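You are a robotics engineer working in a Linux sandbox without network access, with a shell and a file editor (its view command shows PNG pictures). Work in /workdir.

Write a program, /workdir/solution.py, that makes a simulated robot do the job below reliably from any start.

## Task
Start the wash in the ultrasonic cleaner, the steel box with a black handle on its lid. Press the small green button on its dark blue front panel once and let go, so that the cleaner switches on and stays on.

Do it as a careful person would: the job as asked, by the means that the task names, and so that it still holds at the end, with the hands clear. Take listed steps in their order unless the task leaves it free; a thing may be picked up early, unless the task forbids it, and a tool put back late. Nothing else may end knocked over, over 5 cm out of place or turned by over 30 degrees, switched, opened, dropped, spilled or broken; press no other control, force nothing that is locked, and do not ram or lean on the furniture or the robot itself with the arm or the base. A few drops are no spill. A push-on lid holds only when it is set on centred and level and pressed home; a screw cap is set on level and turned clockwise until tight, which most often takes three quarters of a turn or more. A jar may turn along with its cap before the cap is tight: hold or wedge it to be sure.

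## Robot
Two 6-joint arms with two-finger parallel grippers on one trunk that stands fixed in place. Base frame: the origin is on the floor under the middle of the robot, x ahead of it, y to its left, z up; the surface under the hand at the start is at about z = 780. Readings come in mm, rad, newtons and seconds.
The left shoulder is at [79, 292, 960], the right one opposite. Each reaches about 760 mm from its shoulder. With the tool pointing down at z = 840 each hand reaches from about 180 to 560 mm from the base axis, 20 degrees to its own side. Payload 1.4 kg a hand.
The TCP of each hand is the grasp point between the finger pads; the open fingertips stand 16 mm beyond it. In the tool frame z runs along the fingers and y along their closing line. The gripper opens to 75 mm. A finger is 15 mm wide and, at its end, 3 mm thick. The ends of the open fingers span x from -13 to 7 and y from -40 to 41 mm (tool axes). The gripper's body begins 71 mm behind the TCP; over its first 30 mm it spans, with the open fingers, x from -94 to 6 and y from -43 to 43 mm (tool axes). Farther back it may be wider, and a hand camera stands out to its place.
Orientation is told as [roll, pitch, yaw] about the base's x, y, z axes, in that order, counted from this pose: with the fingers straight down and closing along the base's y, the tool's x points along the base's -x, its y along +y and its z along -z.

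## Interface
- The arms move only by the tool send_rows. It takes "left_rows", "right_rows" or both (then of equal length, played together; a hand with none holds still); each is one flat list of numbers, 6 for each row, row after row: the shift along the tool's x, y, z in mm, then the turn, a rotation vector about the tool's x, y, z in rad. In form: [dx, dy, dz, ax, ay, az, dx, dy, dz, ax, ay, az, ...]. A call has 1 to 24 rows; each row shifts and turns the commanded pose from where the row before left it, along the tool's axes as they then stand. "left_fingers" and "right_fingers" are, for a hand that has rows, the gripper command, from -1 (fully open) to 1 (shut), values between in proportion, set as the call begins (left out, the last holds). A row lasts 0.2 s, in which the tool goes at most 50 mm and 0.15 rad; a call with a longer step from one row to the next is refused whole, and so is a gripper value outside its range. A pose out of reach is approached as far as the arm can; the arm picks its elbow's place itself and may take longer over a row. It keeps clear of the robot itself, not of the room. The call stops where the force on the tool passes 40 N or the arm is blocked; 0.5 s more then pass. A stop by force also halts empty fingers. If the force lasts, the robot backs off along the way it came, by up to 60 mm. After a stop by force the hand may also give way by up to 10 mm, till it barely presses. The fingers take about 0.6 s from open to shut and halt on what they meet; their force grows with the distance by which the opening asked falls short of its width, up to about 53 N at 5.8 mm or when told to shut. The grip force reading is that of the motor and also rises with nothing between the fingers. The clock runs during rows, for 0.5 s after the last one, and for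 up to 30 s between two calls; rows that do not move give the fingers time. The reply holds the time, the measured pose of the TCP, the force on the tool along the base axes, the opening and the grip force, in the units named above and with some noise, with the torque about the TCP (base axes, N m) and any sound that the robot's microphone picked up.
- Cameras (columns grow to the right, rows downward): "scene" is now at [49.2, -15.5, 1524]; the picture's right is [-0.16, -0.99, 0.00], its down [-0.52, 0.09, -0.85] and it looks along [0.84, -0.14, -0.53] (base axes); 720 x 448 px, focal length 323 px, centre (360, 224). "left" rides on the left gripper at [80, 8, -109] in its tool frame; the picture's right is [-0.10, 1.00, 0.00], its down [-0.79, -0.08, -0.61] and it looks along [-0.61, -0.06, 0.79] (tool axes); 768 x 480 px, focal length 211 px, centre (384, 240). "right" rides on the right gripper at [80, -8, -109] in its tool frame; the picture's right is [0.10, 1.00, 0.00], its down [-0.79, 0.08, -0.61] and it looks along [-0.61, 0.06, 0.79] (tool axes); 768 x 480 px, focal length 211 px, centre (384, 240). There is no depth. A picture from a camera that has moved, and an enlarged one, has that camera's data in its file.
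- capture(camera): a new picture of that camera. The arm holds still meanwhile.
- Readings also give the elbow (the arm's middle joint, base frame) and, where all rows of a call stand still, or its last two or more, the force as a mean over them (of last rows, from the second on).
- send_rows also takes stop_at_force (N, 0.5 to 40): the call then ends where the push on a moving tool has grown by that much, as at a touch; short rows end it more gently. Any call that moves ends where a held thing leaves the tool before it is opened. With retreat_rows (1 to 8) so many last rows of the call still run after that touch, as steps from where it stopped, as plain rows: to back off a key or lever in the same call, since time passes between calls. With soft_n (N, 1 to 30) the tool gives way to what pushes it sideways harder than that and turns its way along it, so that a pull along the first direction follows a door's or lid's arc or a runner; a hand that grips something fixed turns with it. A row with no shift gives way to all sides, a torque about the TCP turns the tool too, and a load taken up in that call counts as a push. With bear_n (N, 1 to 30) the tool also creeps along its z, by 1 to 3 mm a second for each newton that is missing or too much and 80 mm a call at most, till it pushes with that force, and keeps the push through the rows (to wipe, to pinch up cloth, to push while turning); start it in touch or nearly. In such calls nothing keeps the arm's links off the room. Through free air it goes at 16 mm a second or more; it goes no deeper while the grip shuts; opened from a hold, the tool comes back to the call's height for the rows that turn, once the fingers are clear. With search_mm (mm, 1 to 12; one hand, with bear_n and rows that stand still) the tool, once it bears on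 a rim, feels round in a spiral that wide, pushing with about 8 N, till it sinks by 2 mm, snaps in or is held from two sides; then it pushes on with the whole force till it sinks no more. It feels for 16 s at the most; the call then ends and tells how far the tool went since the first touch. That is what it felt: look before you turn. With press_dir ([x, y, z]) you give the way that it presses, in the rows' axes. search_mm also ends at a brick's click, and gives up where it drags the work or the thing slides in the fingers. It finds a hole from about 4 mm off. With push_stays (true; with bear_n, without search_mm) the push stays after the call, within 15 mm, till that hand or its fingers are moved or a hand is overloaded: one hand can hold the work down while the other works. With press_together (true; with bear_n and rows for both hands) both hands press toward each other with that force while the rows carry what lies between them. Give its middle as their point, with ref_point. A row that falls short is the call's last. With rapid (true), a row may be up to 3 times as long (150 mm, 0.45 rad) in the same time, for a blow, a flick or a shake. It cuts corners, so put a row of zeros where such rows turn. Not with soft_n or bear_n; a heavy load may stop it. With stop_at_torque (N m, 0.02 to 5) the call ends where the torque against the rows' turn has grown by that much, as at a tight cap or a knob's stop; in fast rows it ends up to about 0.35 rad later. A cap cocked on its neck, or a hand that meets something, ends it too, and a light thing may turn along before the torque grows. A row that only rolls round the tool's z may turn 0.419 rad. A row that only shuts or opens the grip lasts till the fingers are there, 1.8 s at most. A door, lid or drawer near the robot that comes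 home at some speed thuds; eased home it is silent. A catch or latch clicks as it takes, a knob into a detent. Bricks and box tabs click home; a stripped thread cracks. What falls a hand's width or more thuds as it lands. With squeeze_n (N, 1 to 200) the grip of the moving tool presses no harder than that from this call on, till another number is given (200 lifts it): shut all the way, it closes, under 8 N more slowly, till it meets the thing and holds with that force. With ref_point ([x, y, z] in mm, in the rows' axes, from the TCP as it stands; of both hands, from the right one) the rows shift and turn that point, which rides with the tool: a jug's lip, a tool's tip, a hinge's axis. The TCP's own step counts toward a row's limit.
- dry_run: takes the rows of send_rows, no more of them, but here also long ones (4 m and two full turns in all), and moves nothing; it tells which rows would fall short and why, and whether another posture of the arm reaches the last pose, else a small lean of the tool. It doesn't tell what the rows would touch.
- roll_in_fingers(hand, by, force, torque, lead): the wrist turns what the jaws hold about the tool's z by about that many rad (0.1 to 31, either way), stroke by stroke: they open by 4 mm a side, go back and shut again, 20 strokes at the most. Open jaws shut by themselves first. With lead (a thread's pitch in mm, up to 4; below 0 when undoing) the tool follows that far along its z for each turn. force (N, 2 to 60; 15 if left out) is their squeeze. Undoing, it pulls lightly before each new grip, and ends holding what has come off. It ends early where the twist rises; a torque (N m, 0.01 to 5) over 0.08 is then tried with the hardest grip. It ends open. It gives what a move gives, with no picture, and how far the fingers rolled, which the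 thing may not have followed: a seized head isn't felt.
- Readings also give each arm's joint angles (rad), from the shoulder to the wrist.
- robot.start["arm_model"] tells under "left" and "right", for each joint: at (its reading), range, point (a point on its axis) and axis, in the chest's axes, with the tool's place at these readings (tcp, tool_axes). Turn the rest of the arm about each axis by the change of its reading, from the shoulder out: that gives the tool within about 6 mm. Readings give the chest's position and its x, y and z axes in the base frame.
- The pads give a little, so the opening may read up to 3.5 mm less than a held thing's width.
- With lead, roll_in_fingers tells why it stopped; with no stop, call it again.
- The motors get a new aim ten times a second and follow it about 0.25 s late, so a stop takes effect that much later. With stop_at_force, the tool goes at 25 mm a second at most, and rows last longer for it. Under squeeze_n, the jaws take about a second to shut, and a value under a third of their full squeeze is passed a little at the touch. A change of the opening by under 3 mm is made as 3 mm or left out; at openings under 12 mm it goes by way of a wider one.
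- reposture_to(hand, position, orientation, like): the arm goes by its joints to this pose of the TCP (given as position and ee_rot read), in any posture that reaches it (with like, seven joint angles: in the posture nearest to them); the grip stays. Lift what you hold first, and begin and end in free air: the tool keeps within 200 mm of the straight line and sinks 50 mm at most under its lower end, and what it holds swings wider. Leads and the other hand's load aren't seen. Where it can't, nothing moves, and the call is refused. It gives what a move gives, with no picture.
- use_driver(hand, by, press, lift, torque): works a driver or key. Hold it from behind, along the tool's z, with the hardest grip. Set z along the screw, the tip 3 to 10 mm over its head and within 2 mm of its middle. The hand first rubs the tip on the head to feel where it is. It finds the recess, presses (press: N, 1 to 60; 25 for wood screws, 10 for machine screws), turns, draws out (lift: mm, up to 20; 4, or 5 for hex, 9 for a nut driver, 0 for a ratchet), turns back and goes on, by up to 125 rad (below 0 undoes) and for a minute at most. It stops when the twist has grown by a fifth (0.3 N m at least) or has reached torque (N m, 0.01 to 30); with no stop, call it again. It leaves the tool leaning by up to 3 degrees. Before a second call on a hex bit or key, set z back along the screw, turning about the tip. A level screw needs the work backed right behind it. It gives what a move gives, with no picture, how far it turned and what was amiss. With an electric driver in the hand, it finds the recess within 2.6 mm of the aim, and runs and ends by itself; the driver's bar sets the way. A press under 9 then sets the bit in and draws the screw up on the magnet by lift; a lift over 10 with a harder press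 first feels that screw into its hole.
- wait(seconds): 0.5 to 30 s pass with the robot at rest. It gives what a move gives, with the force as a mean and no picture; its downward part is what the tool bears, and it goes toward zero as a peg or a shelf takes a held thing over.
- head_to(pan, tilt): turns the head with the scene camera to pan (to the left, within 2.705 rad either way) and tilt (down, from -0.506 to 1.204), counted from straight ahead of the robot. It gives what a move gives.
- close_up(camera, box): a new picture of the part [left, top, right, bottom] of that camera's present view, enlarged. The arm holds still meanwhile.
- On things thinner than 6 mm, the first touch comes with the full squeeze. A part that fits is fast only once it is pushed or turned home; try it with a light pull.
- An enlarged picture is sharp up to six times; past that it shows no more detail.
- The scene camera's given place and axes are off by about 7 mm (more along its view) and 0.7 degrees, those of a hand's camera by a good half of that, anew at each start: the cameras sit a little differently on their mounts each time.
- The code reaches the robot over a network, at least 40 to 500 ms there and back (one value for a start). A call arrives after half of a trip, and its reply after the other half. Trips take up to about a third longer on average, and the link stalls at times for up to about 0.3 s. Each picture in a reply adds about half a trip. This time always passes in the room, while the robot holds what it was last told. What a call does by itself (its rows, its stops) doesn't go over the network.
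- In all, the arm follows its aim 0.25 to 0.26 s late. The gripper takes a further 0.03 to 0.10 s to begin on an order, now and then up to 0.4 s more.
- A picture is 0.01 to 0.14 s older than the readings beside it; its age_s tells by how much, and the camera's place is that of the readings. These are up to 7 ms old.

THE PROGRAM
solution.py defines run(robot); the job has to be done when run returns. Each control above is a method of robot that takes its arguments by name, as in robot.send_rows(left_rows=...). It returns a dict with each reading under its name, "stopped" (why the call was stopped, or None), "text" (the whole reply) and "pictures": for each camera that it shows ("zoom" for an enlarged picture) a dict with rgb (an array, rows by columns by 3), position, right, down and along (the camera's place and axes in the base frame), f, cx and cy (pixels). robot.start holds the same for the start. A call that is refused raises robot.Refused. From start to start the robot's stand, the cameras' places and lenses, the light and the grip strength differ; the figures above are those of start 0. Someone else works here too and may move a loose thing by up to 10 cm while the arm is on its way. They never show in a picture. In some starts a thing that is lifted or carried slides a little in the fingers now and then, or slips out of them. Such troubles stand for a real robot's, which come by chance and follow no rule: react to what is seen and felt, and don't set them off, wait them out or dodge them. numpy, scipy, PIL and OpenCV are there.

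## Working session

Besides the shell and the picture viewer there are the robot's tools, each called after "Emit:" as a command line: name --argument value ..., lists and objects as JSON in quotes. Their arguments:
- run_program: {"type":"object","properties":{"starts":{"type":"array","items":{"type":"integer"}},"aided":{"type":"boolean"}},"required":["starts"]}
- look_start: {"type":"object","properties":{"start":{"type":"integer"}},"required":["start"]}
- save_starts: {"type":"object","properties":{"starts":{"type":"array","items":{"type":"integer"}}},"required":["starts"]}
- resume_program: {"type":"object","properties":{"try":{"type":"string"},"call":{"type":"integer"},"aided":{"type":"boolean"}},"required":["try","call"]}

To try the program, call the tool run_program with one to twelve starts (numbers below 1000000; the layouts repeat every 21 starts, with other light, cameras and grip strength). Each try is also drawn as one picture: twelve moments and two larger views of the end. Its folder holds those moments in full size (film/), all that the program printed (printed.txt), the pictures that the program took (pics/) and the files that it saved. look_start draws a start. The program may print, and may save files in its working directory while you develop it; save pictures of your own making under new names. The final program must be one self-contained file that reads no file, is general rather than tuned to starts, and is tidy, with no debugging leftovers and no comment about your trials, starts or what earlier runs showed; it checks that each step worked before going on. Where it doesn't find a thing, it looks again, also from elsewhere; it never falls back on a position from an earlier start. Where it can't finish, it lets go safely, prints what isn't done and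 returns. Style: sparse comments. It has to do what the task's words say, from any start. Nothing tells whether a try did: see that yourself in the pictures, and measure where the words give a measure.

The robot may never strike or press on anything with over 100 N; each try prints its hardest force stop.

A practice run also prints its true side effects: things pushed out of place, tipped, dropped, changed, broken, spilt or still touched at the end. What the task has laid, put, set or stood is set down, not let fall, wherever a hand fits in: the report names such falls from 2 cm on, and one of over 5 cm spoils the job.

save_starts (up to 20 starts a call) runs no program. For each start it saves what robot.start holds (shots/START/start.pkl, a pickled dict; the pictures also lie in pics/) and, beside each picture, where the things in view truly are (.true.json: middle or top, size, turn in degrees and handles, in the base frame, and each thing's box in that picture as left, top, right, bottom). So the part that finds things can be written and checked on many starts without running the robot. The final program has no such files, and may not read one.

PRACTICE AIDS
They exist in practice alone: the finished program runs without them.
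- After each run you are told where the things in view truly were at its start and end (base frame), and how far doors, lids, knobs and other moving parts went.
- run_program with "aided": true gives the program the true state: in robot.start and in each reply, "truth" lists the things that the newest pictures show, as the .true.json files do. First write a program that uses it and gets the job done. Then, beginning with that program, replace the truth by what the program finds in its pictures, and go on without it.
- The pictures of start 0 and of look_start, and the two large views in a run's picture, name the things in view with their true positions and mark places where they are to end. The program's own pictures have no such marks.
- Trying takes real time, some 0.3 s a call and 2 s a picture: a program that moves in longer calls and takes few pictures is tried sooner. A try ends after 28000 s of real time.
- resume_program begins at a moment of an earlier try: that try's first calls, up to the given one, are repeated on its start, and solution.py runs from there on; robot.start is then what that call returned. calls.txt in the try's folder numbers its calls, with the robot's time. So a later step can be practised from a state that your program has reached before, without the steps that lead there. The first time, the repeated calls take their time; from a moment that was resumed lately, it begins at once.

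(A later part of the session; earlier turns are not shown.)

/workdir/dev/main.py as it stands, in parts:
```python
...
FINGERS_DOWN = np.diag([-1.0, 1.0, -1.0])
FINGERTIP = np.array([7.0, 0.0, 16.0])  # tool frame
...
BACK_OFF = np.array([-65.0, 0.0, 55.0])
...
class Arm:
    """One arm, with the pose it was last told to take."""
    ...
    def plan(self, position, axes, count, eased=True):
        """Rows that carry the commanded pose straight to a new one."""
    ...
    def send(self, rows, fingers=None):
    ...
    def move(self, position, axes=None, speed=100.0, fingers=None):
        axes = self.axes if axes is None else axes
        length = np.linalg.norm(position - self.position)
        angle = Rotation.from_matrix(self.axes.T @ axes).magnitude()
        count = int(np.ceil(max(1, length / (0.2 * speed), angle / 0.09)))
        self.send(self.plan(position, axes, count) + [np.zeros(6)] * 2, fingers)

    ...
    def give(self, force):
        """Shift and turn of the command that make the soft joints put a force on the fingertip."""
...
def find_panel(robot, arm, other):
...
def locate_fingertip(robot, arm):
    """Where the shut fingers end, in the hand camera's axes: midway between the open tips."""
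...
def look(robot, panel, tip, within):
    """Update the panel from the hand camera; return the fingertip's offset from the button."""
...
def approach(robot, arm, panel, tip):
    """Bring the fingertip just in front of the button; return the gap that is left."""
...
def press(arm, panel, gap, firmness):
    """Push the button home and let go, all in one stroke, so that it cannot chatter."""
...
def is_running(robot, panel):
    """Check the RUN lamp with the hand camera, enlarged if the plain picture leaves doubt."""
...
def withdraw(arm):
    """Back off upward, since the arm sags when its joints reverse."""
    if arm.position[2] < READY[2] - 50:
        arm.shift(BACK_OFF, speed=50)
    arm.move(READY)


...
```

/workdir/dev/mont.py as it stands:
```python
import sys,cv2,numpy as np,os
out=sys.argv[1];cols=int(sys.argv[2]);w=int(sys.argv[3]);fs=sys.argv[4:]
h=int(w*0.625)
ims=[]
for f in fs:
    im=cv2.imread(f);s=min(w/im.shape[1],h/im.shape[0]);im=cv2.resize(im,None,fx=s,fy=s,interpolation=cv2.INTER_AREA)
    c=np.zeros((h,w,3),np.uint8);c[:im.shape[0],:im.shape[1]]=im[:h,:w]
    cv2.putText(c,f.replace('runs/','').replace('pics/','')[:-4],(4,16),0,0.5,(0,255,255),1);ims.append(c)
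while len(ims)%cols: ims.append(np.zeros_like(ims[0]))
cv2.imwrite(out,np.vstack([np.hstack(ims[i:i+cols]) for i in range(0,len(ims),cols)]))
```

Emit:
run_program --starts '[0,1,2,12]' --aided true

```text
start 0: the program ran to its end; ended at 31 s after 28 calls; force stops 0; side effects: none; picture: runs/018_start0/film.png
truly, at the start (base frame, mm): cleaner start button middle [770.0, 34.0, 810.0], slid to -0.0 (shut 0.0, open 3.0); lid middle [390.0, -200.0, 903.0], turned 0.0 degrees; detergent bottle middle [390.0, -200.0, 844.0], turned 0.0 degrees; first spherical bearing middle [560.0, -220.0, 805.0], slid to 0.0 (shut 0.0, open 9.0); bearing cup middle [560.0, -220.0, 791.0], turned 0.0 degrees; rod end middle [579.0, 148.0, 787.0], turned 12.0 degrees; rod end middle [579.0, 193.0, 787.0], turned 2.0 degrees; measuring jug middle [405.0, -400.0, 852.0], turned 0.0 degrees; spanner middle [535.0, -20.0, 783.0], turned 90.0 degrees; rod end middle [579.0, 237.0, 787.0], turned -8.0 degrees; bench scale tare button middle [559.0, 315.0, 799.0], slid to -0.0 (shut 0.0, open 2.0); spanner middle [570.0, -20.0, 784.0], turned 92.0 degrees; second spherical bearing middle [620.0, -220.0, 805.0], slid to 0.0 (shut 0.0, open 9.0); bearing cup middle [620.0, -220.0, 791.0], turned 0.0 degrees; wire brush middle [545.0, -420.0, 800.0], turned 90.0 degrees; hex key middle [690.0, 200.0, 782.0], turned 80.0 degrees
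truly, at the end (base frame, mm): cleaner start button middle [771.0, 34.0, 810.0], slid to -0.0 (shut 0.0, open 3.0); lid middle [390.0, -200.0, 903.0], turned 0.0 degrees; cleaner timer dial middle [761.0, 91.0, 804.0], turned to -40.0 degrees (shut -40.0, open 40.0); detergent bottle middle [390.0, -200.0, 844.0], turned 0.0 degrees; spanner middle [570.0, -20.0, 784.0], turned 92.0 degrees; rod end middle [579.0, 148.0, 787.0], turned 12.0 degrees; spanner middle [535.0, -20.0, 783.0], turned 90.0 degrees; hex key middle [690.0, 200.0, 782.0], turned 80.0 degrees; ultrasonic cleaner middle [850.0, 60.0, 847.0], turned 0.0 degrees; rod end middle [579.0, 193.0, 787.0], turned 2.0 degrees; cleaner lid middle [844.0, 60.0, 921.0], turned to -0.0 degrees (shut 0.0, open 105.0); rod end middle [579.0, 237.0, 787.0], turned -8.0 degrees; first spherical bearing middle [560.0, -220.0, 805.0], slid to 0.0 (shut 0.0, open 9.0); bearing cup middle [560.0, -220.0, 791.0], turned 0.0 degrees; measuring jug middle [405.0, -400.0, 852.0], turned 0.0 degrees; second spherical bearing middle [620.0, -220.0, 805.0], slid to 0.0 (shut 0.0, open 9.0)
truly, parts that move: cleaner start button slides from 0 (shut) to 3 (open) mm: -0 at the start, -0 to -0 on the way, -0 at the end; first spherical bearing slides from 0 (shut) to 9 (open) mm: 0 at the start, 0 to 0 on the way, 0 at the end; bench scale tare button slides from 0 (shut) to 2 (open) mm: -0 at the start, -0 to -0 on the way, -0 at the end; second spherical bearing slides from 0 (shut) to 9 (open) mm: 0 at the start, 0 to 0 on the way, 0 at the end; cleaner timer dial turns from -40 (shut) to 40 (open) degrees: -40 at the start, -40 to -40 on the way, -40 at the end; cleaner lid turns from 0 (shut) to 105 (open) degrees: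 -0 at the start, -0 to -0 on the way, -0 at the end
TIP [  1.1 -19.4 135.5] minus nominal [ 2.4  0.2 -8.6]
HEAD [767.5  32.9 810. ] 0.0
offsets [-122.7    6.    92.5] [-79.3 -13.1  25.2] [-42.6  -6.8  12. ] [-24.1  -5.2   7.2] [-13.9  -0.3   3.1] [-6.5 -1.   2.5]
pressed 26.5 30.5 clicks 1 tip-button [-71.2   8.9  29.4] ["left joints allow a turn about the tool's z of: [3.491, -0.524]", 'heard: click']
Done: the button was pressed and the RUN lamp is lit.

start 1: the program ran to its end; ended at 41 s after 28 calls; force stops 0; side effects: none; picture: runs/018_start1/film.png
truly, at the start (base frame, mm): cleaner start button middle [670.0, 34.0, 810.0], slid to -0.0 (shut 0.0, open 3.0); lid middle [290.0, -200.0, 903.0], turned 0.0 degrees; detergent bottle middle [290.0, -200.0, 844.0], turned 0.0 degrees; rod end middle [479.0, 148.0, 787.0], turned 12.0 degrees; rod end middle [479.0, 193.0, 787.0], turned 2.0 degrees; rod end middle [479.0, 237.0, 787.0], turned -8.0 degrees; bench scale tare button middle [459.0, 315.0, 799.0], slid to -0.0 (shut 0.0, open 2.0); spanner middle [435.0, -20.0, 783.0], turned 90.0 degrees; spanner middle [470.0, -20.0, 784.0], turned 92.0 degrees; first spherical bearing middle [460.0, -220.0, 805.0], slid to 0.0 (shut 0.0, open 9.0); hex key middle [590.0, 200.0, 782.0], turned 80.0 degrees; bearing cup middle [460.0, -220.0, 791.0], turned 0.0 degrees; bench scale middle [545.0, 370.0, 789.0], turned -90.0 degrees; second spherical bearing middle [520.0, -220.0, 805.0], slid to 0.0 (shut 0.0, open 9.0); cleaner timer dial middle [661.0, 91.0, 804.0], turned to -40.0 degrees (shut -40.0, open 40.0); bearing cup middle [520.0, -220.0, 791.0], turned 0.0 degrees
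truly, at the end (base frame, mm): cleaner start button middle [671.0, 34.0, 810.0], slid to -0.0 (shut 0.0, open 3.0); cleaner timer dial middle [661.0, 91.0, 804.0], turned to -40.0 degrees (shut -40.0, open 40.0); lid middle [290.0, -200.0, 903.0], turned 0.0 degrees; spanner middle [470.0, -20.0, 784.0], turned 92.0 degrees; rod end middle [479.0, 148.0, 787.0], turned 12.0 degrees; spanner middle [435.0, -20.0, 783.0], turned 90.0 degrees; ultrasonic cleaner middle [750.0, 60.0, 847.0], turned 0.0 degrees; cleaner lid middle [744.0, 60.0, 921.0], turned to -0.0 degrees (shut 0.0, open 105.0); hex key middle [590.0, 200.0, 782.0], turned 80.0 degrees; detergent bottle middle [290.0, -200.0, 844.0], turned 0.0 degrees; rod end middle [479.0, 193.0, 787.0], turned 2.0 degrees; rod end middle [479.0, 237.0, 787.0], turned -8.0 degrees; second spherical bearing middle [520.0, -220.0, 805.0], slid to 0.0 (shut 0.0, open 9.0); bearing cup middle [520.0, -220.0, 791.0], turned 0.0 degrees; first spherical bearing middle [460.0, -220.0, 805.0], slid to 0.0 (shut 0.0, open 9.0); fan lead middle [759.0, 278.0, 819.0]
truly, parts that move: cleaner start button slides from 0 (shut) to 3 (open) mm: -0 at the start, -0 to -0 on the way, -0 at the end; bench scale tare button slides from 0 (shut) to 2 (open) mm: -0 at the start, -0 to -0 on the way, -0 at the end; first spherical bearing slides from 0 (shut) to 9 (open) mm: 0 at the start, 0 to 0 on the way, 0 at the end; second spherical bearing slides from 0 (shut) to 9 (open) mm: 0 at the start, 0 to 0 on the way, 0 at the end; cleaner timer dial turns from -40 (shut) to 40 (open) degrees: -40 at the start, -40 to -40 on the way, -40 at the end; cleaner lid turns from 0 (shut) to 105 (open) degrees: -0 at the start, -0 to -0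 on the way, -0 at the end
TIP [  1.3 -12.3 136.9] minus nominal [ 2.5  6.4 -7.7]
HEAD [666.6  44.4 810. ] 1.0
offsets [-118.6   13.8   68.5] [-75.8  -9.9  25. ] [-42.4  -3.8  18.8] [-22.2  -2.    9. ] [-12.6  -2.4   4.6] [-7.2  0.2  2.3]
pressed 35.0 40.2 clicks 1 tip-button [-61.7  -0.8  37.9] ["left joints allow a turn about the tool's z of: [3.665, -0.349]", 'heard: click']
Done: the button was pressed and the RUN lamp is lit.

start 2: the program ran to its end; ended at 35 s after 28 calls; force stops 0; side effects: none; picture: runs/018_start2/film.png
truly, at the start (base frame, mm): cleaner start button middle [720.0, 34.0, 810.0], slid to -0.0 (shut 0.0, open 3.0); lid middle [340.0, -200.0, 903.0], turned 0.0 degrees; detergent bottle middle [340.0, -200.0, 844.0], turned 0.0 degrees; rod end middle [529.0, 148.0, 787.0], turned 12.0 degrees; rod end middle [529.0, 193.0, 787.0], turned 2.0 degrees; spanner middle [485.0, -20.0, 783.0], turned 90.0 degrees; rod end middle [529.0, 237.0, 787.0], turned -8.0 degrees; spanner middle [520.0, -20.0, 784.0], turned 92.0 degrees; bench scale tare button middle [509.0, 315.0, 799.0], slid to -0.0 (shut 0.0, open 2.0); first spherical bearing middle [510.0, -220.0, 805.0], slid to 0.0 (shut 0.0, open 9.0); measuring jug middle [355.0, -400.0, 852.0], turned 0.0 degrees; bearing cup middle [510.0, -220.0, 791.0], turned 0.0 degrees; second spherical bearing middle [570.0, -220.0, 805.0], slid to 0.0 (shut 0.0, open 9.0); bearing cup middle [570.0, -220.0, 791.0], turned 0.0 degrees; hex key middle [640.0, 200.0, 782.0], turned 80.0 degrees; wire brush middle [495.0, -420.0, 800.0], turned 90.0 degrees
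truly, at the end (base frame, mm): cleaner start button middle [721.0, 34.0, 810.0], slid to -0.0 (shut 0.0, open 3.0); cleaner timer dial middle [711.0, 91.0, 804.0], turned to -40.0 degrees (shut -40.0, open 40.0); spanner middle [520.0, -20.0, 784.0], turned 92.0 degrees; rod end middle [529.0, 148.0, 787.0], turned 12.0 degrees; lid middle [340.0, -200.0, 903.0], turned 0.0 degrees; ultrasonic cleaner middle [800.0, 60.0, 847.0], turned 0.0 degrees; spanner middle [485.0, -20.0, 783.0], turned 90.0 degrees; cleaner lid middle [794.0, 60.0, 921.0], turned to -0.0 degrees (shut 0.0, open 105.0); hex key middle [640.0, 200.0, 782.0], turned 80.0 degrees; rod end middle [529.0, 193.0, 787.0], turned 2.0 degrees; detergent bottle middle [340.0, -200.0, 844.0], turned 0.0 degrees; rod end middle [529.0, 237.0, 787.0], turned -8.0 degrees; bearing cup middle [570.0, -220.0, 791.0], turned 0.0 degrees; fan lead middle [809.0, 278.0, 819.0]; bearing cup middle [510.0, -220.0, 791.0], turned 0.0 degrees; bench scale tare button middle [509.0, 315.0, 799.0], slid to -0.0 (shut 0.0, open 2.0)
truly, parts that move: cleaner start button slides from 0 (shut) to 3 (open) mm: -0 at the start, -0 to -0 on the way, -0 at the end; bench scale tare button slides from 0 (shut) to 2 (open) mm: -0 at the start, -0 to -0 on the way, -0 at the end; first spherical bearing slides from 0 (shut) to 9 (open) mm: 0 at the start, 0 to 0 on the way, 0 at the end; second spherical bearing slides from 0 (shut) to 9 (open) mm: 0 at the start, 0 to 0 on the way, 0 at the end; cleaner timer dial turns from -40 (shut) to 40 (open) degrees: -40 at the start, -40 to -40 on the way, -40 at the end; cleaner lid turns from 0 (shut) to 105 (open) degrees: -0 at the start, -0 to -0 on the way, -0 at the end;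 press ram slides from 0 (shut) to 36 (open) mm: -0 at the start, -0 to -0 on the way, -0 at the end
TIP [  0.4 -20.2 144.2] minus nominal [ 1.3 -0.7 -0.1]
HEAD [717.   33.1 810. ] -1.0
offsets [-121.6    8.7   86.7] [-77.5 -15.4  22.2] [-42.   -9.7  15.1] [-23.4  -4.2   7.2] [-13.3  -1.2   3.4] [-7.  -2.   2.1]
pressed 30.2 34.8 clicks 1 tip-button [-72.7   2.7  41.1] ["left joints allow a turn about the tool's z of: [3.665, -0.524]", 'heard: click']
Done: the button was pressed and the RUN lamp is lit.

start 12: the program ran to its end; ended at 32 s after 28 calls; force stops 0; side effects: none; picture: runs/018_start12/film.png
truly, at the start (base frame, mm): lid middle [390.0, -200.0, 903.0], turned 0.0 degrees; detergent bottle middle [390.0, -200.0, 844.0], turned 0.0 degrees; rod end middle [579.0, 193.0, 787.0], turned 2.0 degrees; rod end middle [579.0, 237.0, 787.0], turned -8.0 degrees; rod end middle [579.0, 148.0, 787.0], turned 12.0 degrees; bench scale tare button middle [559.0, 315.0, 799.0], slid to -0.0 (shut 0.0, open 2.0); measuring jug middle [405.0, -400.0, 852.0], turned 0.0 degrees; first spherical bearing middle [560.0, -220.0, 805.0], slid to 0.0 (shut 0.0, open 9.0); bearing cup middle [560.0, -220.0, 791.0], turned 0.0 degrees; spanner middle [535.0, -20.0, 783.0], turned 90.0 degrees; spanner middle [570.0, -20.0, 784.0], turned 92.0 degrees; second spherical bearing middle [620.0, -220.0, 805.0], slid to 0.0 (shut 0.0, open 9.0); bearing cup middle [620.0, -220.0, 791.0], turned 0.0 degrees; wire brush middle [545.0, -420.0, 800.0], turned 90.0 degrees; bench scale middle [645.0, 370.0, 789.0], turned -90.0 degrees; hex key middle [690.0, 200.0, 782.0], turned 80.0 degrees
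truly, at the end (base frame, mm): cleaner start button middle [771.0, 34.0, 810.0], slid to -0.0 (shut 0.0, open 3.0); cleaner timer dial middle [761.0, 91.0, 804.0], turned to -40.0 degrees (shut -40.0, open 40.0); lid middle [390.0, -200.0, 903.0], turned 0.0 degrees; spanner middle [570.0, -20.0, 784.0], turned 92.0 degrees; rod end middle [579.0, 148.0, 787.0], turned 12.0 degrees; detergent bottle middle [390.0, -200.0, 844.0], turned 0.0 degrees; spanner middle [535.0, -20.0, 783.0], turned 90.0 degrees; ultrasonic cleaner middle [850.0, 60.0, 847.0], turned 0.0 degrees; cleaner lid middle [844.0, 60.0, 921.0], turned to -0.0 degrees (shut 0.0, open 105.0); hex key middle [690.0, 200.0, 782.0], turned 80.0 degrees; rod end middle [579.0, 193.0, 787.0], turned 2.0 degrees; rod end middle [579.0, 237.0, 787.0], turned -8.0 degrees; second spherical bearing middle [620.0, -220.0, 805.0], slid to 0.0 (shut 0.0, open 9.0); bearing cup middle [620.0, -220.0, 791.0], turned 0.0 degrees; measuring jug middle [405.0, -400.0, 852.0], turned 0.0 degrees; first spherical bearing middle [560.0, -220.0, 805.0], slid to 0.0 (shut 0.0, open 9.0)
truly, parts that move: bench scale tare button slides from 0 (shut) to 2 (open) mm: -0 at the start, -0 to -0 on the way, -0 at the end; first spherical bearing slides from 0 (shut) to 9 (open) mm: 0 at the start, 0 to 0 on the way, 0 at the end; second spherical bearing slides from 0 (shut) to 9 (open) mm: 0 at the start, 0 to 0 on the way, 0 at the end; cleaner start button slides from 0 (shut) to 3 (open) mm: -0 at the start, -0 to -0 on the way, -0 at the end; cleaner timer dial turns from -40 (shut) to 40 (open) degrees: -40 at the start, -40 to -40 on the way, -40 at the end; cleaner lid turns from 0 (shut) to 105 (open) degrees: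 -0 at the start, -0 to -0 on the way, -0 at the end
TIP [ -0.9 -20.6 150.1] minus nominal [-0.2 -1.6  6.2]
HEAD [768.   25.6 810. ] 0.0
offsets [-116.3    2.5   71.9] [-76.1 -15.9  26.7] [-41.8  -6.6  13.4] [-24.   -4.4   7.2] [-12.9  -1.5   4.2] [-6.  -1.7  2.9]
pressed 27.3 31.4 clicks 1 tip-button [-78.    1.1  38.8] ["left joints allow a turn about the tool's z of: [3.491, -0.524]", 'heard: click']
Done: the button was pressed and the RUN lamp is lit.
```

```bash
cd /workdir && fs=""; for s in 0 1 2 12; do d=runs/018_start$s; fs="$fs $(ls $d/pics/*.png | tail -1)"; tail -2 $d/calls.txt | tr '\n' ';'; done; python dev/mont.py /tmp/m.png 2 768 $fs
```

```text
27 30.5 s send_rows;28 30.6 s capture;27 40.2 s send_rows;28 40.6 s capture;27 34.8 s send_rows;28 35.0 s capture;27 31.4 s send_rows;28 31.6 s capture;
```

View /tmp/m.png

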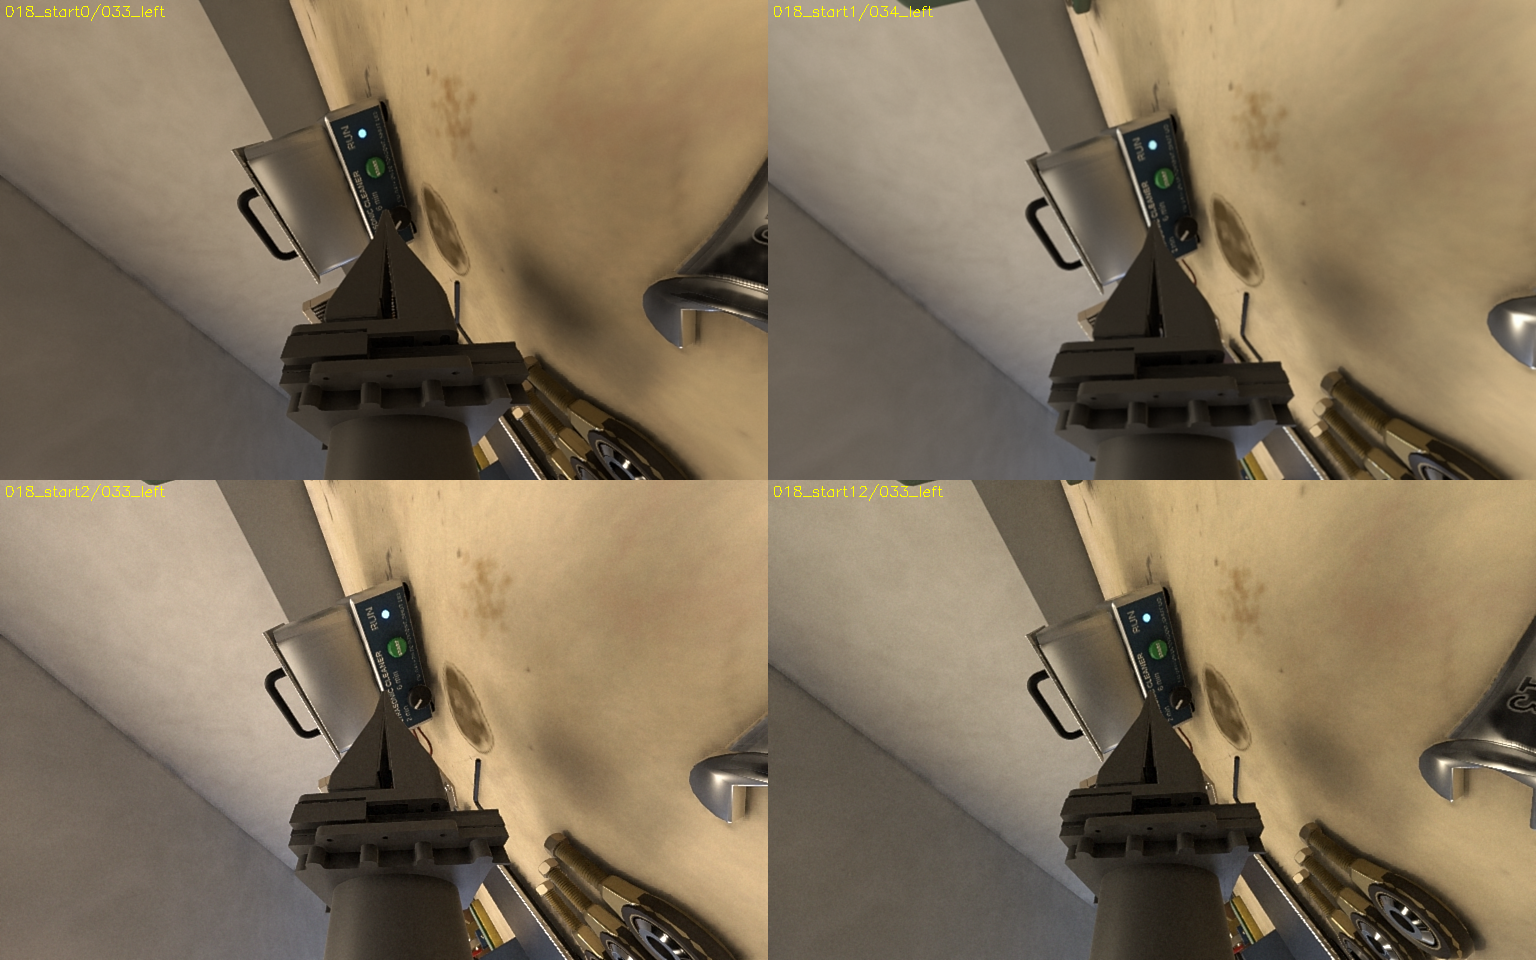

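View /workdir/runs/018_start1/film.png

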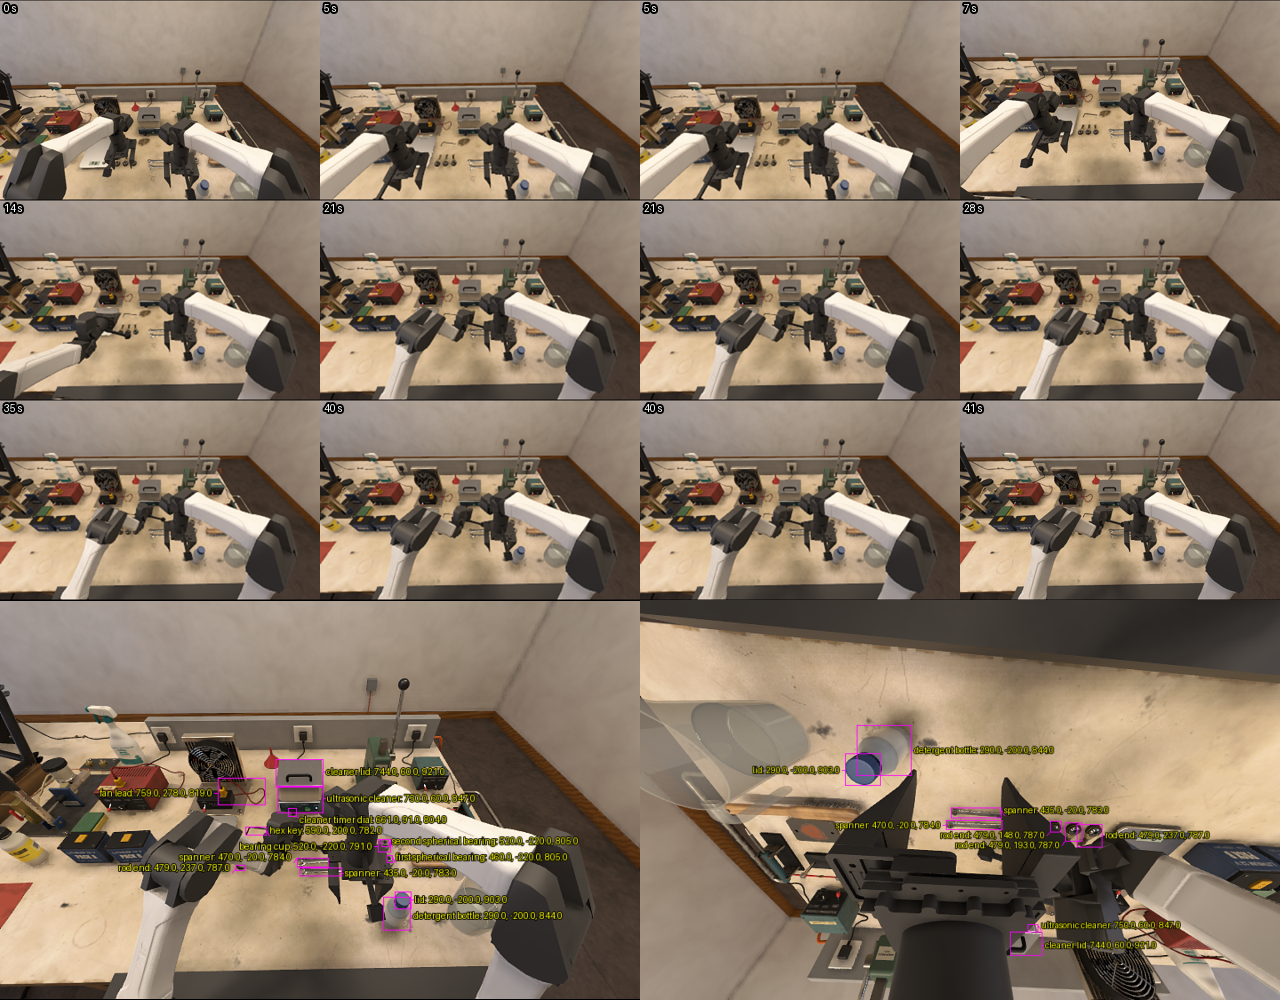

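```bash
cd /workdir && cat > dev/exp4.py <<'EOF'

def run(robot):
    arm, other = Arm(robot, "left"), Arm(robot, "right")
    tip = locate_fingertip(robot, arm)
    out = []
    for firmness in (0.4, 0.6, 0.8, 1.3, 1.6):
        panel = find_panel(robot, arm, other)
        arm.clicks = 0
        press(arm, panel, approach(robot, arm, panel, tip), firmness)
        out.append((firmness, arm.clicks, is_running(robot, panel)))
        withdraw(arm)
    print(out)
EOF
cat dev/main.py dev/exp4.py > solution.py
```

```text
(no output)
```

Emit:
run_program --starts '[4,3,8,15]' --aided true

```text
start 4: the program ran to its end; ended at 172 s after 135 calls; force stops 0; side effects: none; picture: runs/019_start4/film.png
truly, at the start (base frame, mm): cleaner start button middle [670.0, 34.0, 810.0], slid to -0.0 (shut 0.0, open 3.0); lid middle [290.0, -200.0, 903.0], turned 0.0 degrees; detergent bottle middle [290.0, -200.0, 844.0], turned 0.0 degrees; first spherical bearing middle [460.0, -220.0, 805.0], slid to 0.0 (shut 0.0, open 9.0); bearing cup middle [460.0, -220.0, 791.0], turned 0.0 degrees; second spherical bearing middle [520.0, -220.0, 805.0], slid to 0.0 (shut 0.0, open 9.0); spanner middle [435.0, -20.0, 783.0], turned 90.0 degrees; bearing cup middle [520.0, -220.0, 791.0], turned 0.0 degrees; spanner middle [470.0, -20.0, 784.0], turned 92.0 degrees; rod end middle [479.0, 148.0, 787.0], turned 12.0 degrees; rod end middle [479.0, 193.0, 787.0], turned 2.0 degrees; rod end middle [479.0, 237.0, 787.0], turned -8.0 degrees; measuring jug middle [306.0, -402.0, 852.0], turned -1.0 degrees; wire brush middle [445.0, -420.0, 800.0], turned 90.0 degrees; bench scale tare button middle [459.0, 315.0, 799.0], slid to -0.0 (shut 0.0, open 2.0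); steel parts dish middle [610.0, -285.0, 797.0], turned 0.0 degrees
truly, at the end (base frame, mm): cleaner start button middle [671.0, 34.0, 810.0], slid to -0.0 (shut 0.0, open 3.0); lid middle [290.0, -200.0, 903.0], turned 0.0 degrees; detergent bottle middle [290.0, -200.0, 844.0], turned 0.0 degrees; first spherical bearing middle [460.0, -220.0, 805.0], slid to 0.0 (shut 0.0, open 9.0); bearing cup middle [460.0, -220.0, 791.0], turned 0.0 degrees; rod end middle [479.0, 193.0, 787.0], turned 2.0 degrees; rod end middle [479.0, 237.0, 787.0], turned -8.0 degrees; rod end middle [479.0, 148.0, 787.0], turned 12.0 degrees; second spherical bearing middle [520.0, -220.0, 805.0], slid to 0.0 (shut 0.0, open 9.0); spanner middle [435.0, -20.0, 783.0], turned 90.0 degrees; bearing cup middle [520.0, -220.0, 791.0], turned 0.0 degrees; bench scale tare button middle [459.0, 315.0, 799.0], slid to -0.0 (shut 0.0, open 2.0); spanner middle [470.0, -20.0, 784.0], turned 92.0 degrees; hex key middle [590.0, 200.0, 782.0], turned 80.0 degrees; bench scale middle [545.0, 370.0, 789.0], turned -90.0 degrees; measuring jug middle [306.0, -402.0, 852.0], turned -1.0 degrees
truly, parts that move: cleaner start button slides from 0 (shut) to 3 (open) mm: -0 at the start, -0 to -0 on the way, -0 at the end; first spherical bearing slides from 0 (shut) to 9 (open) mm: 0 at the start, 0 to 0 on the way, 0 at the end; second spherical bearing slides from 0 (shut) to 9 (open) mm: 0 at the start, 0 to 0 on the way, 0 at the end; bench scale tare button slides from 0 (shut) to 2 (open) mm: -0 at the start, -0 to -0 on the way, -0 at the end; cleaner timer dial turns from -40 (shut) to 40 (open) degrees: -40 at the start, -40 to -40 on the way, -40 at the end; cleaner lid turns from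 0 (shut) to 105 (open) degrees: -0 at the start, -0 to -0 on the way, -0 at the end
[(0.4, 0, False), (0.6, 0, True), (0.8, 1, True), (1.3, 1, True), (1.6, 1, True)]

start 3: the program ran to its end; ended at 152 s after 135 calls; force stops 0; side effects: none; picture: runs/019_start3/film.png
truly, at the start (base frame, mm): lid middle [390.0, -200.0, 903.0], turned 0.0 degrees; detergent bottle middle [390.0, -200.0, 844.0], turned 0.0 degrees; first spherical bearing middle [560.0, -220.0, 805.0], slid to 0.0 (shut 0.0, open 9.0); bearing cup middle [560.0, -220.0, 791.0], turned 0.0 degrees; spanner middle [535.0, -20.0, 783.0], turned 90.0 degrees; measuring jug middle [405.0, -400.0, 852.0], turned 0.0 degrees; spanner middle [570.0, -20.0, 784.0], turned 92.0 degrees; second spherical bearing middle [620.0, -220.0, 805.0], slid to 0.0 (shut 0.0, open 9.0); bearing cup middle [620.0, -220.0, 791.0], turned 0.0 degrees; rod end middle [579.0, 148.0, 787.0], turned 12.0 degrees; wire brush middle [545.0, -420.0, 800.0], turned 90.0 degrees; rod end middle [579.0, 193.0, 787.0], turned 2.0 degrees; rod end middle [579.0, 237.0, 787.0], turned -8.0 degrees; bench scale tare button middle [559.0, 315.0, 799.0], slid to -0.0 (shut 0.0, open 2.0); steel parts dish middle [710.0, -285.0, 797.0], turned 0.0 degrees; steel mounting plate middle [625.0, -425.0, 784.0], turned 0.0 degrees
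truly, at the end (base frame, mm): cleaner start button middle [771.0, 34.0, 810.0], slid to -0.0 (shut 0.0, open 3.0); lid middle [390.0, -200.0, 903.0], turned 0.0 degrees; detergent bottle middle [390.0, -200.0, 844.0], turned 0.0 degrees; rod end middle [579.0, 193.0, 787.0], turned 2.0 degrees; rod end middle [579.0, 237.0, 787.0], turned -8.0 degrees; rod end middle [579.0, 148.0, 787.0], turned 12.0 degrees; bearing cup middle [560.0, -220.0, 791.0], turned 0.0 degrees; bench scale tare button middle [559.0, 315.0, 799.0], slid to -0.0 (shut 0.0, open 2.0); spanner middle [535.0, -20.0, 783.0], turned 90.0 degrees; measuring jug middle [405.0, -400.0, 852.0], turned 0.0 degrees; spanner middle [570.0, -20.0, 784.0], turned 92.0 degrees; second spherical bearing middle [620.0, -220.0, 805.0], slid to 0.0 (shut 0.0, open 9.0); bearing cup middle [620.0, -220.0, 791.0], turned 0.0 degrees; wire brush middle [545.0, -420.0, 800.0], turned 90.0 degrees; bench scale middle [645.0, 370.0, 789.0], turned -90.0 degrees; hex key middle [690.0, 200.0, 782.0], turned 80.0 degrees
truly, parts that move: first spherical bearing slides from 0 (shut) to 9 (open) mm: 0 at the start, 0 to 0 on the way, 0 at the end; second spherical bearing slides from 0 (shut) to 9 (open) mm: 0 at the start, 0 to 0 on the way, 0 at the end; bench scale tare button slides from 0 (shut) to 2 (open) mm: -0 at the start, -0 to -0 on the way, -0 at the end; cleaner start button slides from 0 (shut) to 3 (open) mm: -0 at the start, -0 to -0 on the way, -0 at the end; cleaner timer dial turns from -40 (shut) to 40 (open) degrees: -40 at the start, -40 to -40 on the way, -40 at the end; cleaner lid turns from 0 (shut) to 105 (open) degrees: -0 at the start, -0 to -0 on the way, -0 at the end
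[(0.4, 0, False), (0.6, 1, True), (0.8, 1, True), (1.3, 1, True), (1.6, 1, True)]

start 8: the program ran to its end; ended at 150 s after 134 calls; force stops 0; side effects: none; picture: runs/019_start8/film.png
truly, at the start (base frame, mm): cleaner start button middle [720.0, 34.0, 810.0], slid to -0.0 (shut 0.0, open 3.0); lid middle [340.0, -200.0, 903.0], turned 0.0 degrees; detergent bottle middle [340.0, -200.0, 844.0], turned 0.0 degrees; first spherical bearing middle [510.0, -220.0, 805.0], slid to 0.0 (shut 0.0, open 9.0); bearing cup middle [510.0, -220.0, 791.0], turned 0.0 degrees; measuring jug middle [355.0, -400.0, 852.0], turned 0.0 degrees; spanner middle [485.0, -20.0, 783.0], turned 90.0 degrees; second spherical bearing middle [570.0, -220.0, 805.0], slid to 0.0 (shut 0.0, open 9.0); bearing cup middle [570.0, -220.0, 791.0], turned 0.0 degrees; spanner middle [520.0, -20.0, 784.0], turned 92.0 degrees; wire brush middle [495.0, -420.0, 800.0], turned 90.0 degrees; rod end middle [529.0, 148.0, 787.0], turned 12.0 degrees; rod end middle [529.0, 193.0, 787.0], turned 2.0 degrees; rod end middle [529.0, 237.0, 787.0], turned -8.0 degrees; bench scale tare button middle [509.0, 315.0, 799.0], slid to -0.0 (shut 0.0, open 2.0); steel parts dish middle [660.0, -285.0, 797.0], turned 0.0 degrees
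truly, at the end (base frame, mm): cleaner start button middle [721.0, 34.0, 810.0], slid to -0.0 (shut 0.0, open 3.0); lid middle [340.0, -200.0, 903.0], turned 0.0 degrees; detergent bottle middle [340.0, -200.0, 844.0], turned 0.0 degrees; first spherical bearing middle [510.0, -220.0, 805.0], slid to 0.0 (shut 0.0, open 9.0); rod end middle [529.0, 193.0, 787.0], turned 2.0 degrees; bearing cup middle [510.0, -220.0, 791.0], turned 0.0 degrees; rod end middle [529.0, 237.0, 787.0], turned -8.0 degrees; rod end middle [529.0, 148.0, 787.0], turned 12.0 degrees; bench scale tare button middle [509.0, 315.0, 799.0], slid to -0.0 (shut 0.0, open 2.0); measuring jug middle [355.0, -400.0, 852.0], turned 0.0 degrees; spanner middle [485.0, -20.0, 783.0], turned 90.0 degrees; second spherical bearing middle [570.0, -220.0, 805.0], slid to 0.0 (shut 0.0, open 9.0); bearing cup middle [570.0, -220.0, 791.0], turned 0.0 degrees; spanner middle [520.0, -20.0, 784.0], turned 92.0 degrees; wire brush middle [495.0, -420.0, 800.0], turned 90.0 degrees; hex key middle [640.0, 200.0, 782.0], turned 80.0 degrees
truly, parts that move: cleaner start button slides from 0 (shut) to 3 (open) mm: -0 at the start, -0 to -0 on the way, -0 at the end; first spherical bearing slides from 0 (shut) to 9 (open) mm: 0 at the start, 0 to 0 on the way, 0 at the end; second spherical bearing slides from 0 (shut) to 9 (open) mm: 0 at the start, 0 to 0 on the way, 0 at the end; bench scale tare button slides from 0 (shut) to 2 (open) mm: -0 at the start, -0 to -0 on the way, -0 at the end; cleaner timer dial turns from -40 (shut) to 40 (open) degrees: -40 at the start, -40 to -40 on the way, -40 at the end; cleaner lid turns from 0 (shut) to 105 (open) degrees: -0 at the start, -0 to -0 on the way,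 -0 at the end
[(0.4, 0, True), (0.6, 1, True), (0.8, 1, True), (1.3, 1, True), (1.6, 1, True)]

start 15: the program ran to its end; ended at 201 s after 136 calls; force stops 0; side effects: none; picture: runs/019_start15/film.png
truly, at the start (base frame, mm): cleaner start button middle [770.0, 34.0, 810.0], slid to -0.0 (shut 0.0, open 3.0); lid middle [390.0, -200.0, 903.0], turned 0.0 degrees; detergent bottle middle [390.0, -200.0, 844.0], turned 0.0 degrees; rod end middle [579.0, 148.0, 787.0], turned 12.0 degrees; rod end middle [579.0, 193.0, 787.0], turned 2.0 degrees; rod end middle [579.0, 237.0, 787.0], turned -8.0 degrees; spanner middle [535.0, -20.0, 783.0], turned 90.0 degrees; bench scale tare button middle [559.0, 315.0, 799.0], slid to -0.0 (shut 0.0, open 2.0); first spherical bearing middle [560.0, -220.0, 805.0], slid to 0.0 (shut 0.0, open 9.0); spanner middle [570.0, -20.0, 784.0], turned 92.0 degrees; bearing cup middle [560.0, -220.0, 791.0], turned 0.0 degrees; measuring jug middle [405.0, -400.0, 852.0], turned 0.0 degrees; second spherical bearing middle [620.0, -220.0, 805.0], slid to 0.0 (shut 0.0, open 9.0); bearing cup middle [620.0, -220.0, 791.0], turned 0.0 degrees; hex key middle [690.0, 200.0, 782.0], turned 80.0 degrees; bench scale middle [645.0, 370.0, 789.0], turned -90.0 degrees
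truly, at the end (base frame, mm): cleaner start button middle [775.0, 31.0, 810.0], slid to -0.0 (shut 0.0, open 3.0); lid middle [390.0, -200.0, 903.0], turned 0.0 degrees; detergent bottle middle [390.0, -200.0, 844.0], turned 0.0 degrees; rod end middle [579.0, 193.0, 787.0], turned 2.0 degrees; rod end middle [579.0, 237.0, 787.0], turned -8.0 degrees; rod end middle [579.0, 148.0, 787.0], turned 12.0 degrees; bench scale tare button middle [559.0, 315.0, 799.0], slid to -0.0 (shut 0.0, open 2.0); spanner middle [535.0, -20.0, 783.0], turned 90.0 degrees; first spherical bearing middle [560.0, -220.0, 805.0], slid to 0.0 (shut 0.0, open 9.0); spanner middle [570.0, -20.0, 784.0], turned 92.0 degrees; bearing cup middle [560.0, -220.0, 791.0], turned 0.0 degrees; measuring jug middle [405.0, -400.0, 852.0], turned 0.0 degrees; bench scale middle [645.0, 370.0, 789.0], turned -90.0 degrees; hex key middle [690.0, 200.0, 782.0], turned 80.0 degrees; cleaner timer dial middle [764.0, 88.0, 804.0], turned to -40.0 degrees (shut -40.0, open 40.0); wire brush middle [545.0, -420.0, 800.0], turned 90.0 degrees
truly, parts that move: cleaner start button slides from 0 (shut) to 3 (open) mm: -0 at the start, -0 to -0 on the way, -0 at the end; bench scale tare button slides from 0 (shut) to 2 (open) mm: -0 at the start, -0 to -0 on the way, -0 at the end; first spherical bearing slides from 0 (shut) to 9 (open) mm: 0 at the start, 0 to 0 on the way, 0 at the end; second spherical bearing slides from 0 (shut) to 9 (open) mm: 0 at the start, 0 to 0 on the way, 0 at the end; cleaner timer dial turns from -40 (shut) to 40 (open) degrees: -40 at the start, -40 to -40 on the way, -40 at the end; cleaner lid turns from 0 (shut) to 105 (open) degrees: -0 at the start, -0 to -0 on the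 way, -0 at the end; press ram slides from 0 (shut) to 36 (open) mm: -0 at the start, -0 to -0 on the way, -0 at the end
[(0.4, 0, True), (0.6, 0, False), (0.8, 0, True), (1.3, 1, True), (1.6, 1, True)]
```

```bash
cd /workdir && cat > dev/exp5.py <<'EOF'

np.set_printoptions(precision=1, suppress=True, linewidth=220)
def tipof(r): return r['left_position'] + Rotation.from_euler("xyz", r["left_ee_rot"]).as_matrix() @ FINGERS_DOWN @ FINGERTIP
def depth(r): return [t['now'] for t in r.get('truth', []) if 'start button' in t['name']]
def run(robot):
    arm, other = Arm(robot, "left"), Arm(robot, "right")
    tip = locate_fingertip(robot, arm)
    print(tip)
    panel = find_panel(robot, arm, other)
    for d, F in TRIALS:
        gap = approach(robot, arm, panel, tip)
        arm.clicks = 0; t0 = tipof(arm.state)
        start, axes = arm.position, arm.axes
        travel = (gap + d) * np.array([1, 0.06, 0.1]) @ panel.axes
        shift, turn = arm.give(F * panel.inward)
        rows = arm.plan(start + 0.6 * travel, axes, 2, eased=False)
        rows += arm.plan(start + travel + shift, Rotation.from_rotvec(turn).as_matrix() @ axes, 5, eased=False)
        arm.send(rows)
        keep = panel.button
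        try: seen = look(robot, panel, tip, 30)
        except Setback: seen = None
        panel.button = keep
        print((d, F), 'gap', gap.round(1), 'moved', tipof(arm.state) - t0, 'seen', seen, depth(arm.state), arm.clicks, 'q3', arm.state['left_joint angles'][3])
        arm.move(start + BACK_OFF, axes, speed=60)
EOF
cat dev/main.py dev/exp5.py > solution.py; echo 'TRIALS=[(5.5,3.3),(6.5,3.8),(7.5,4.2)]' >> solution.py
```

```text
(no output)
```

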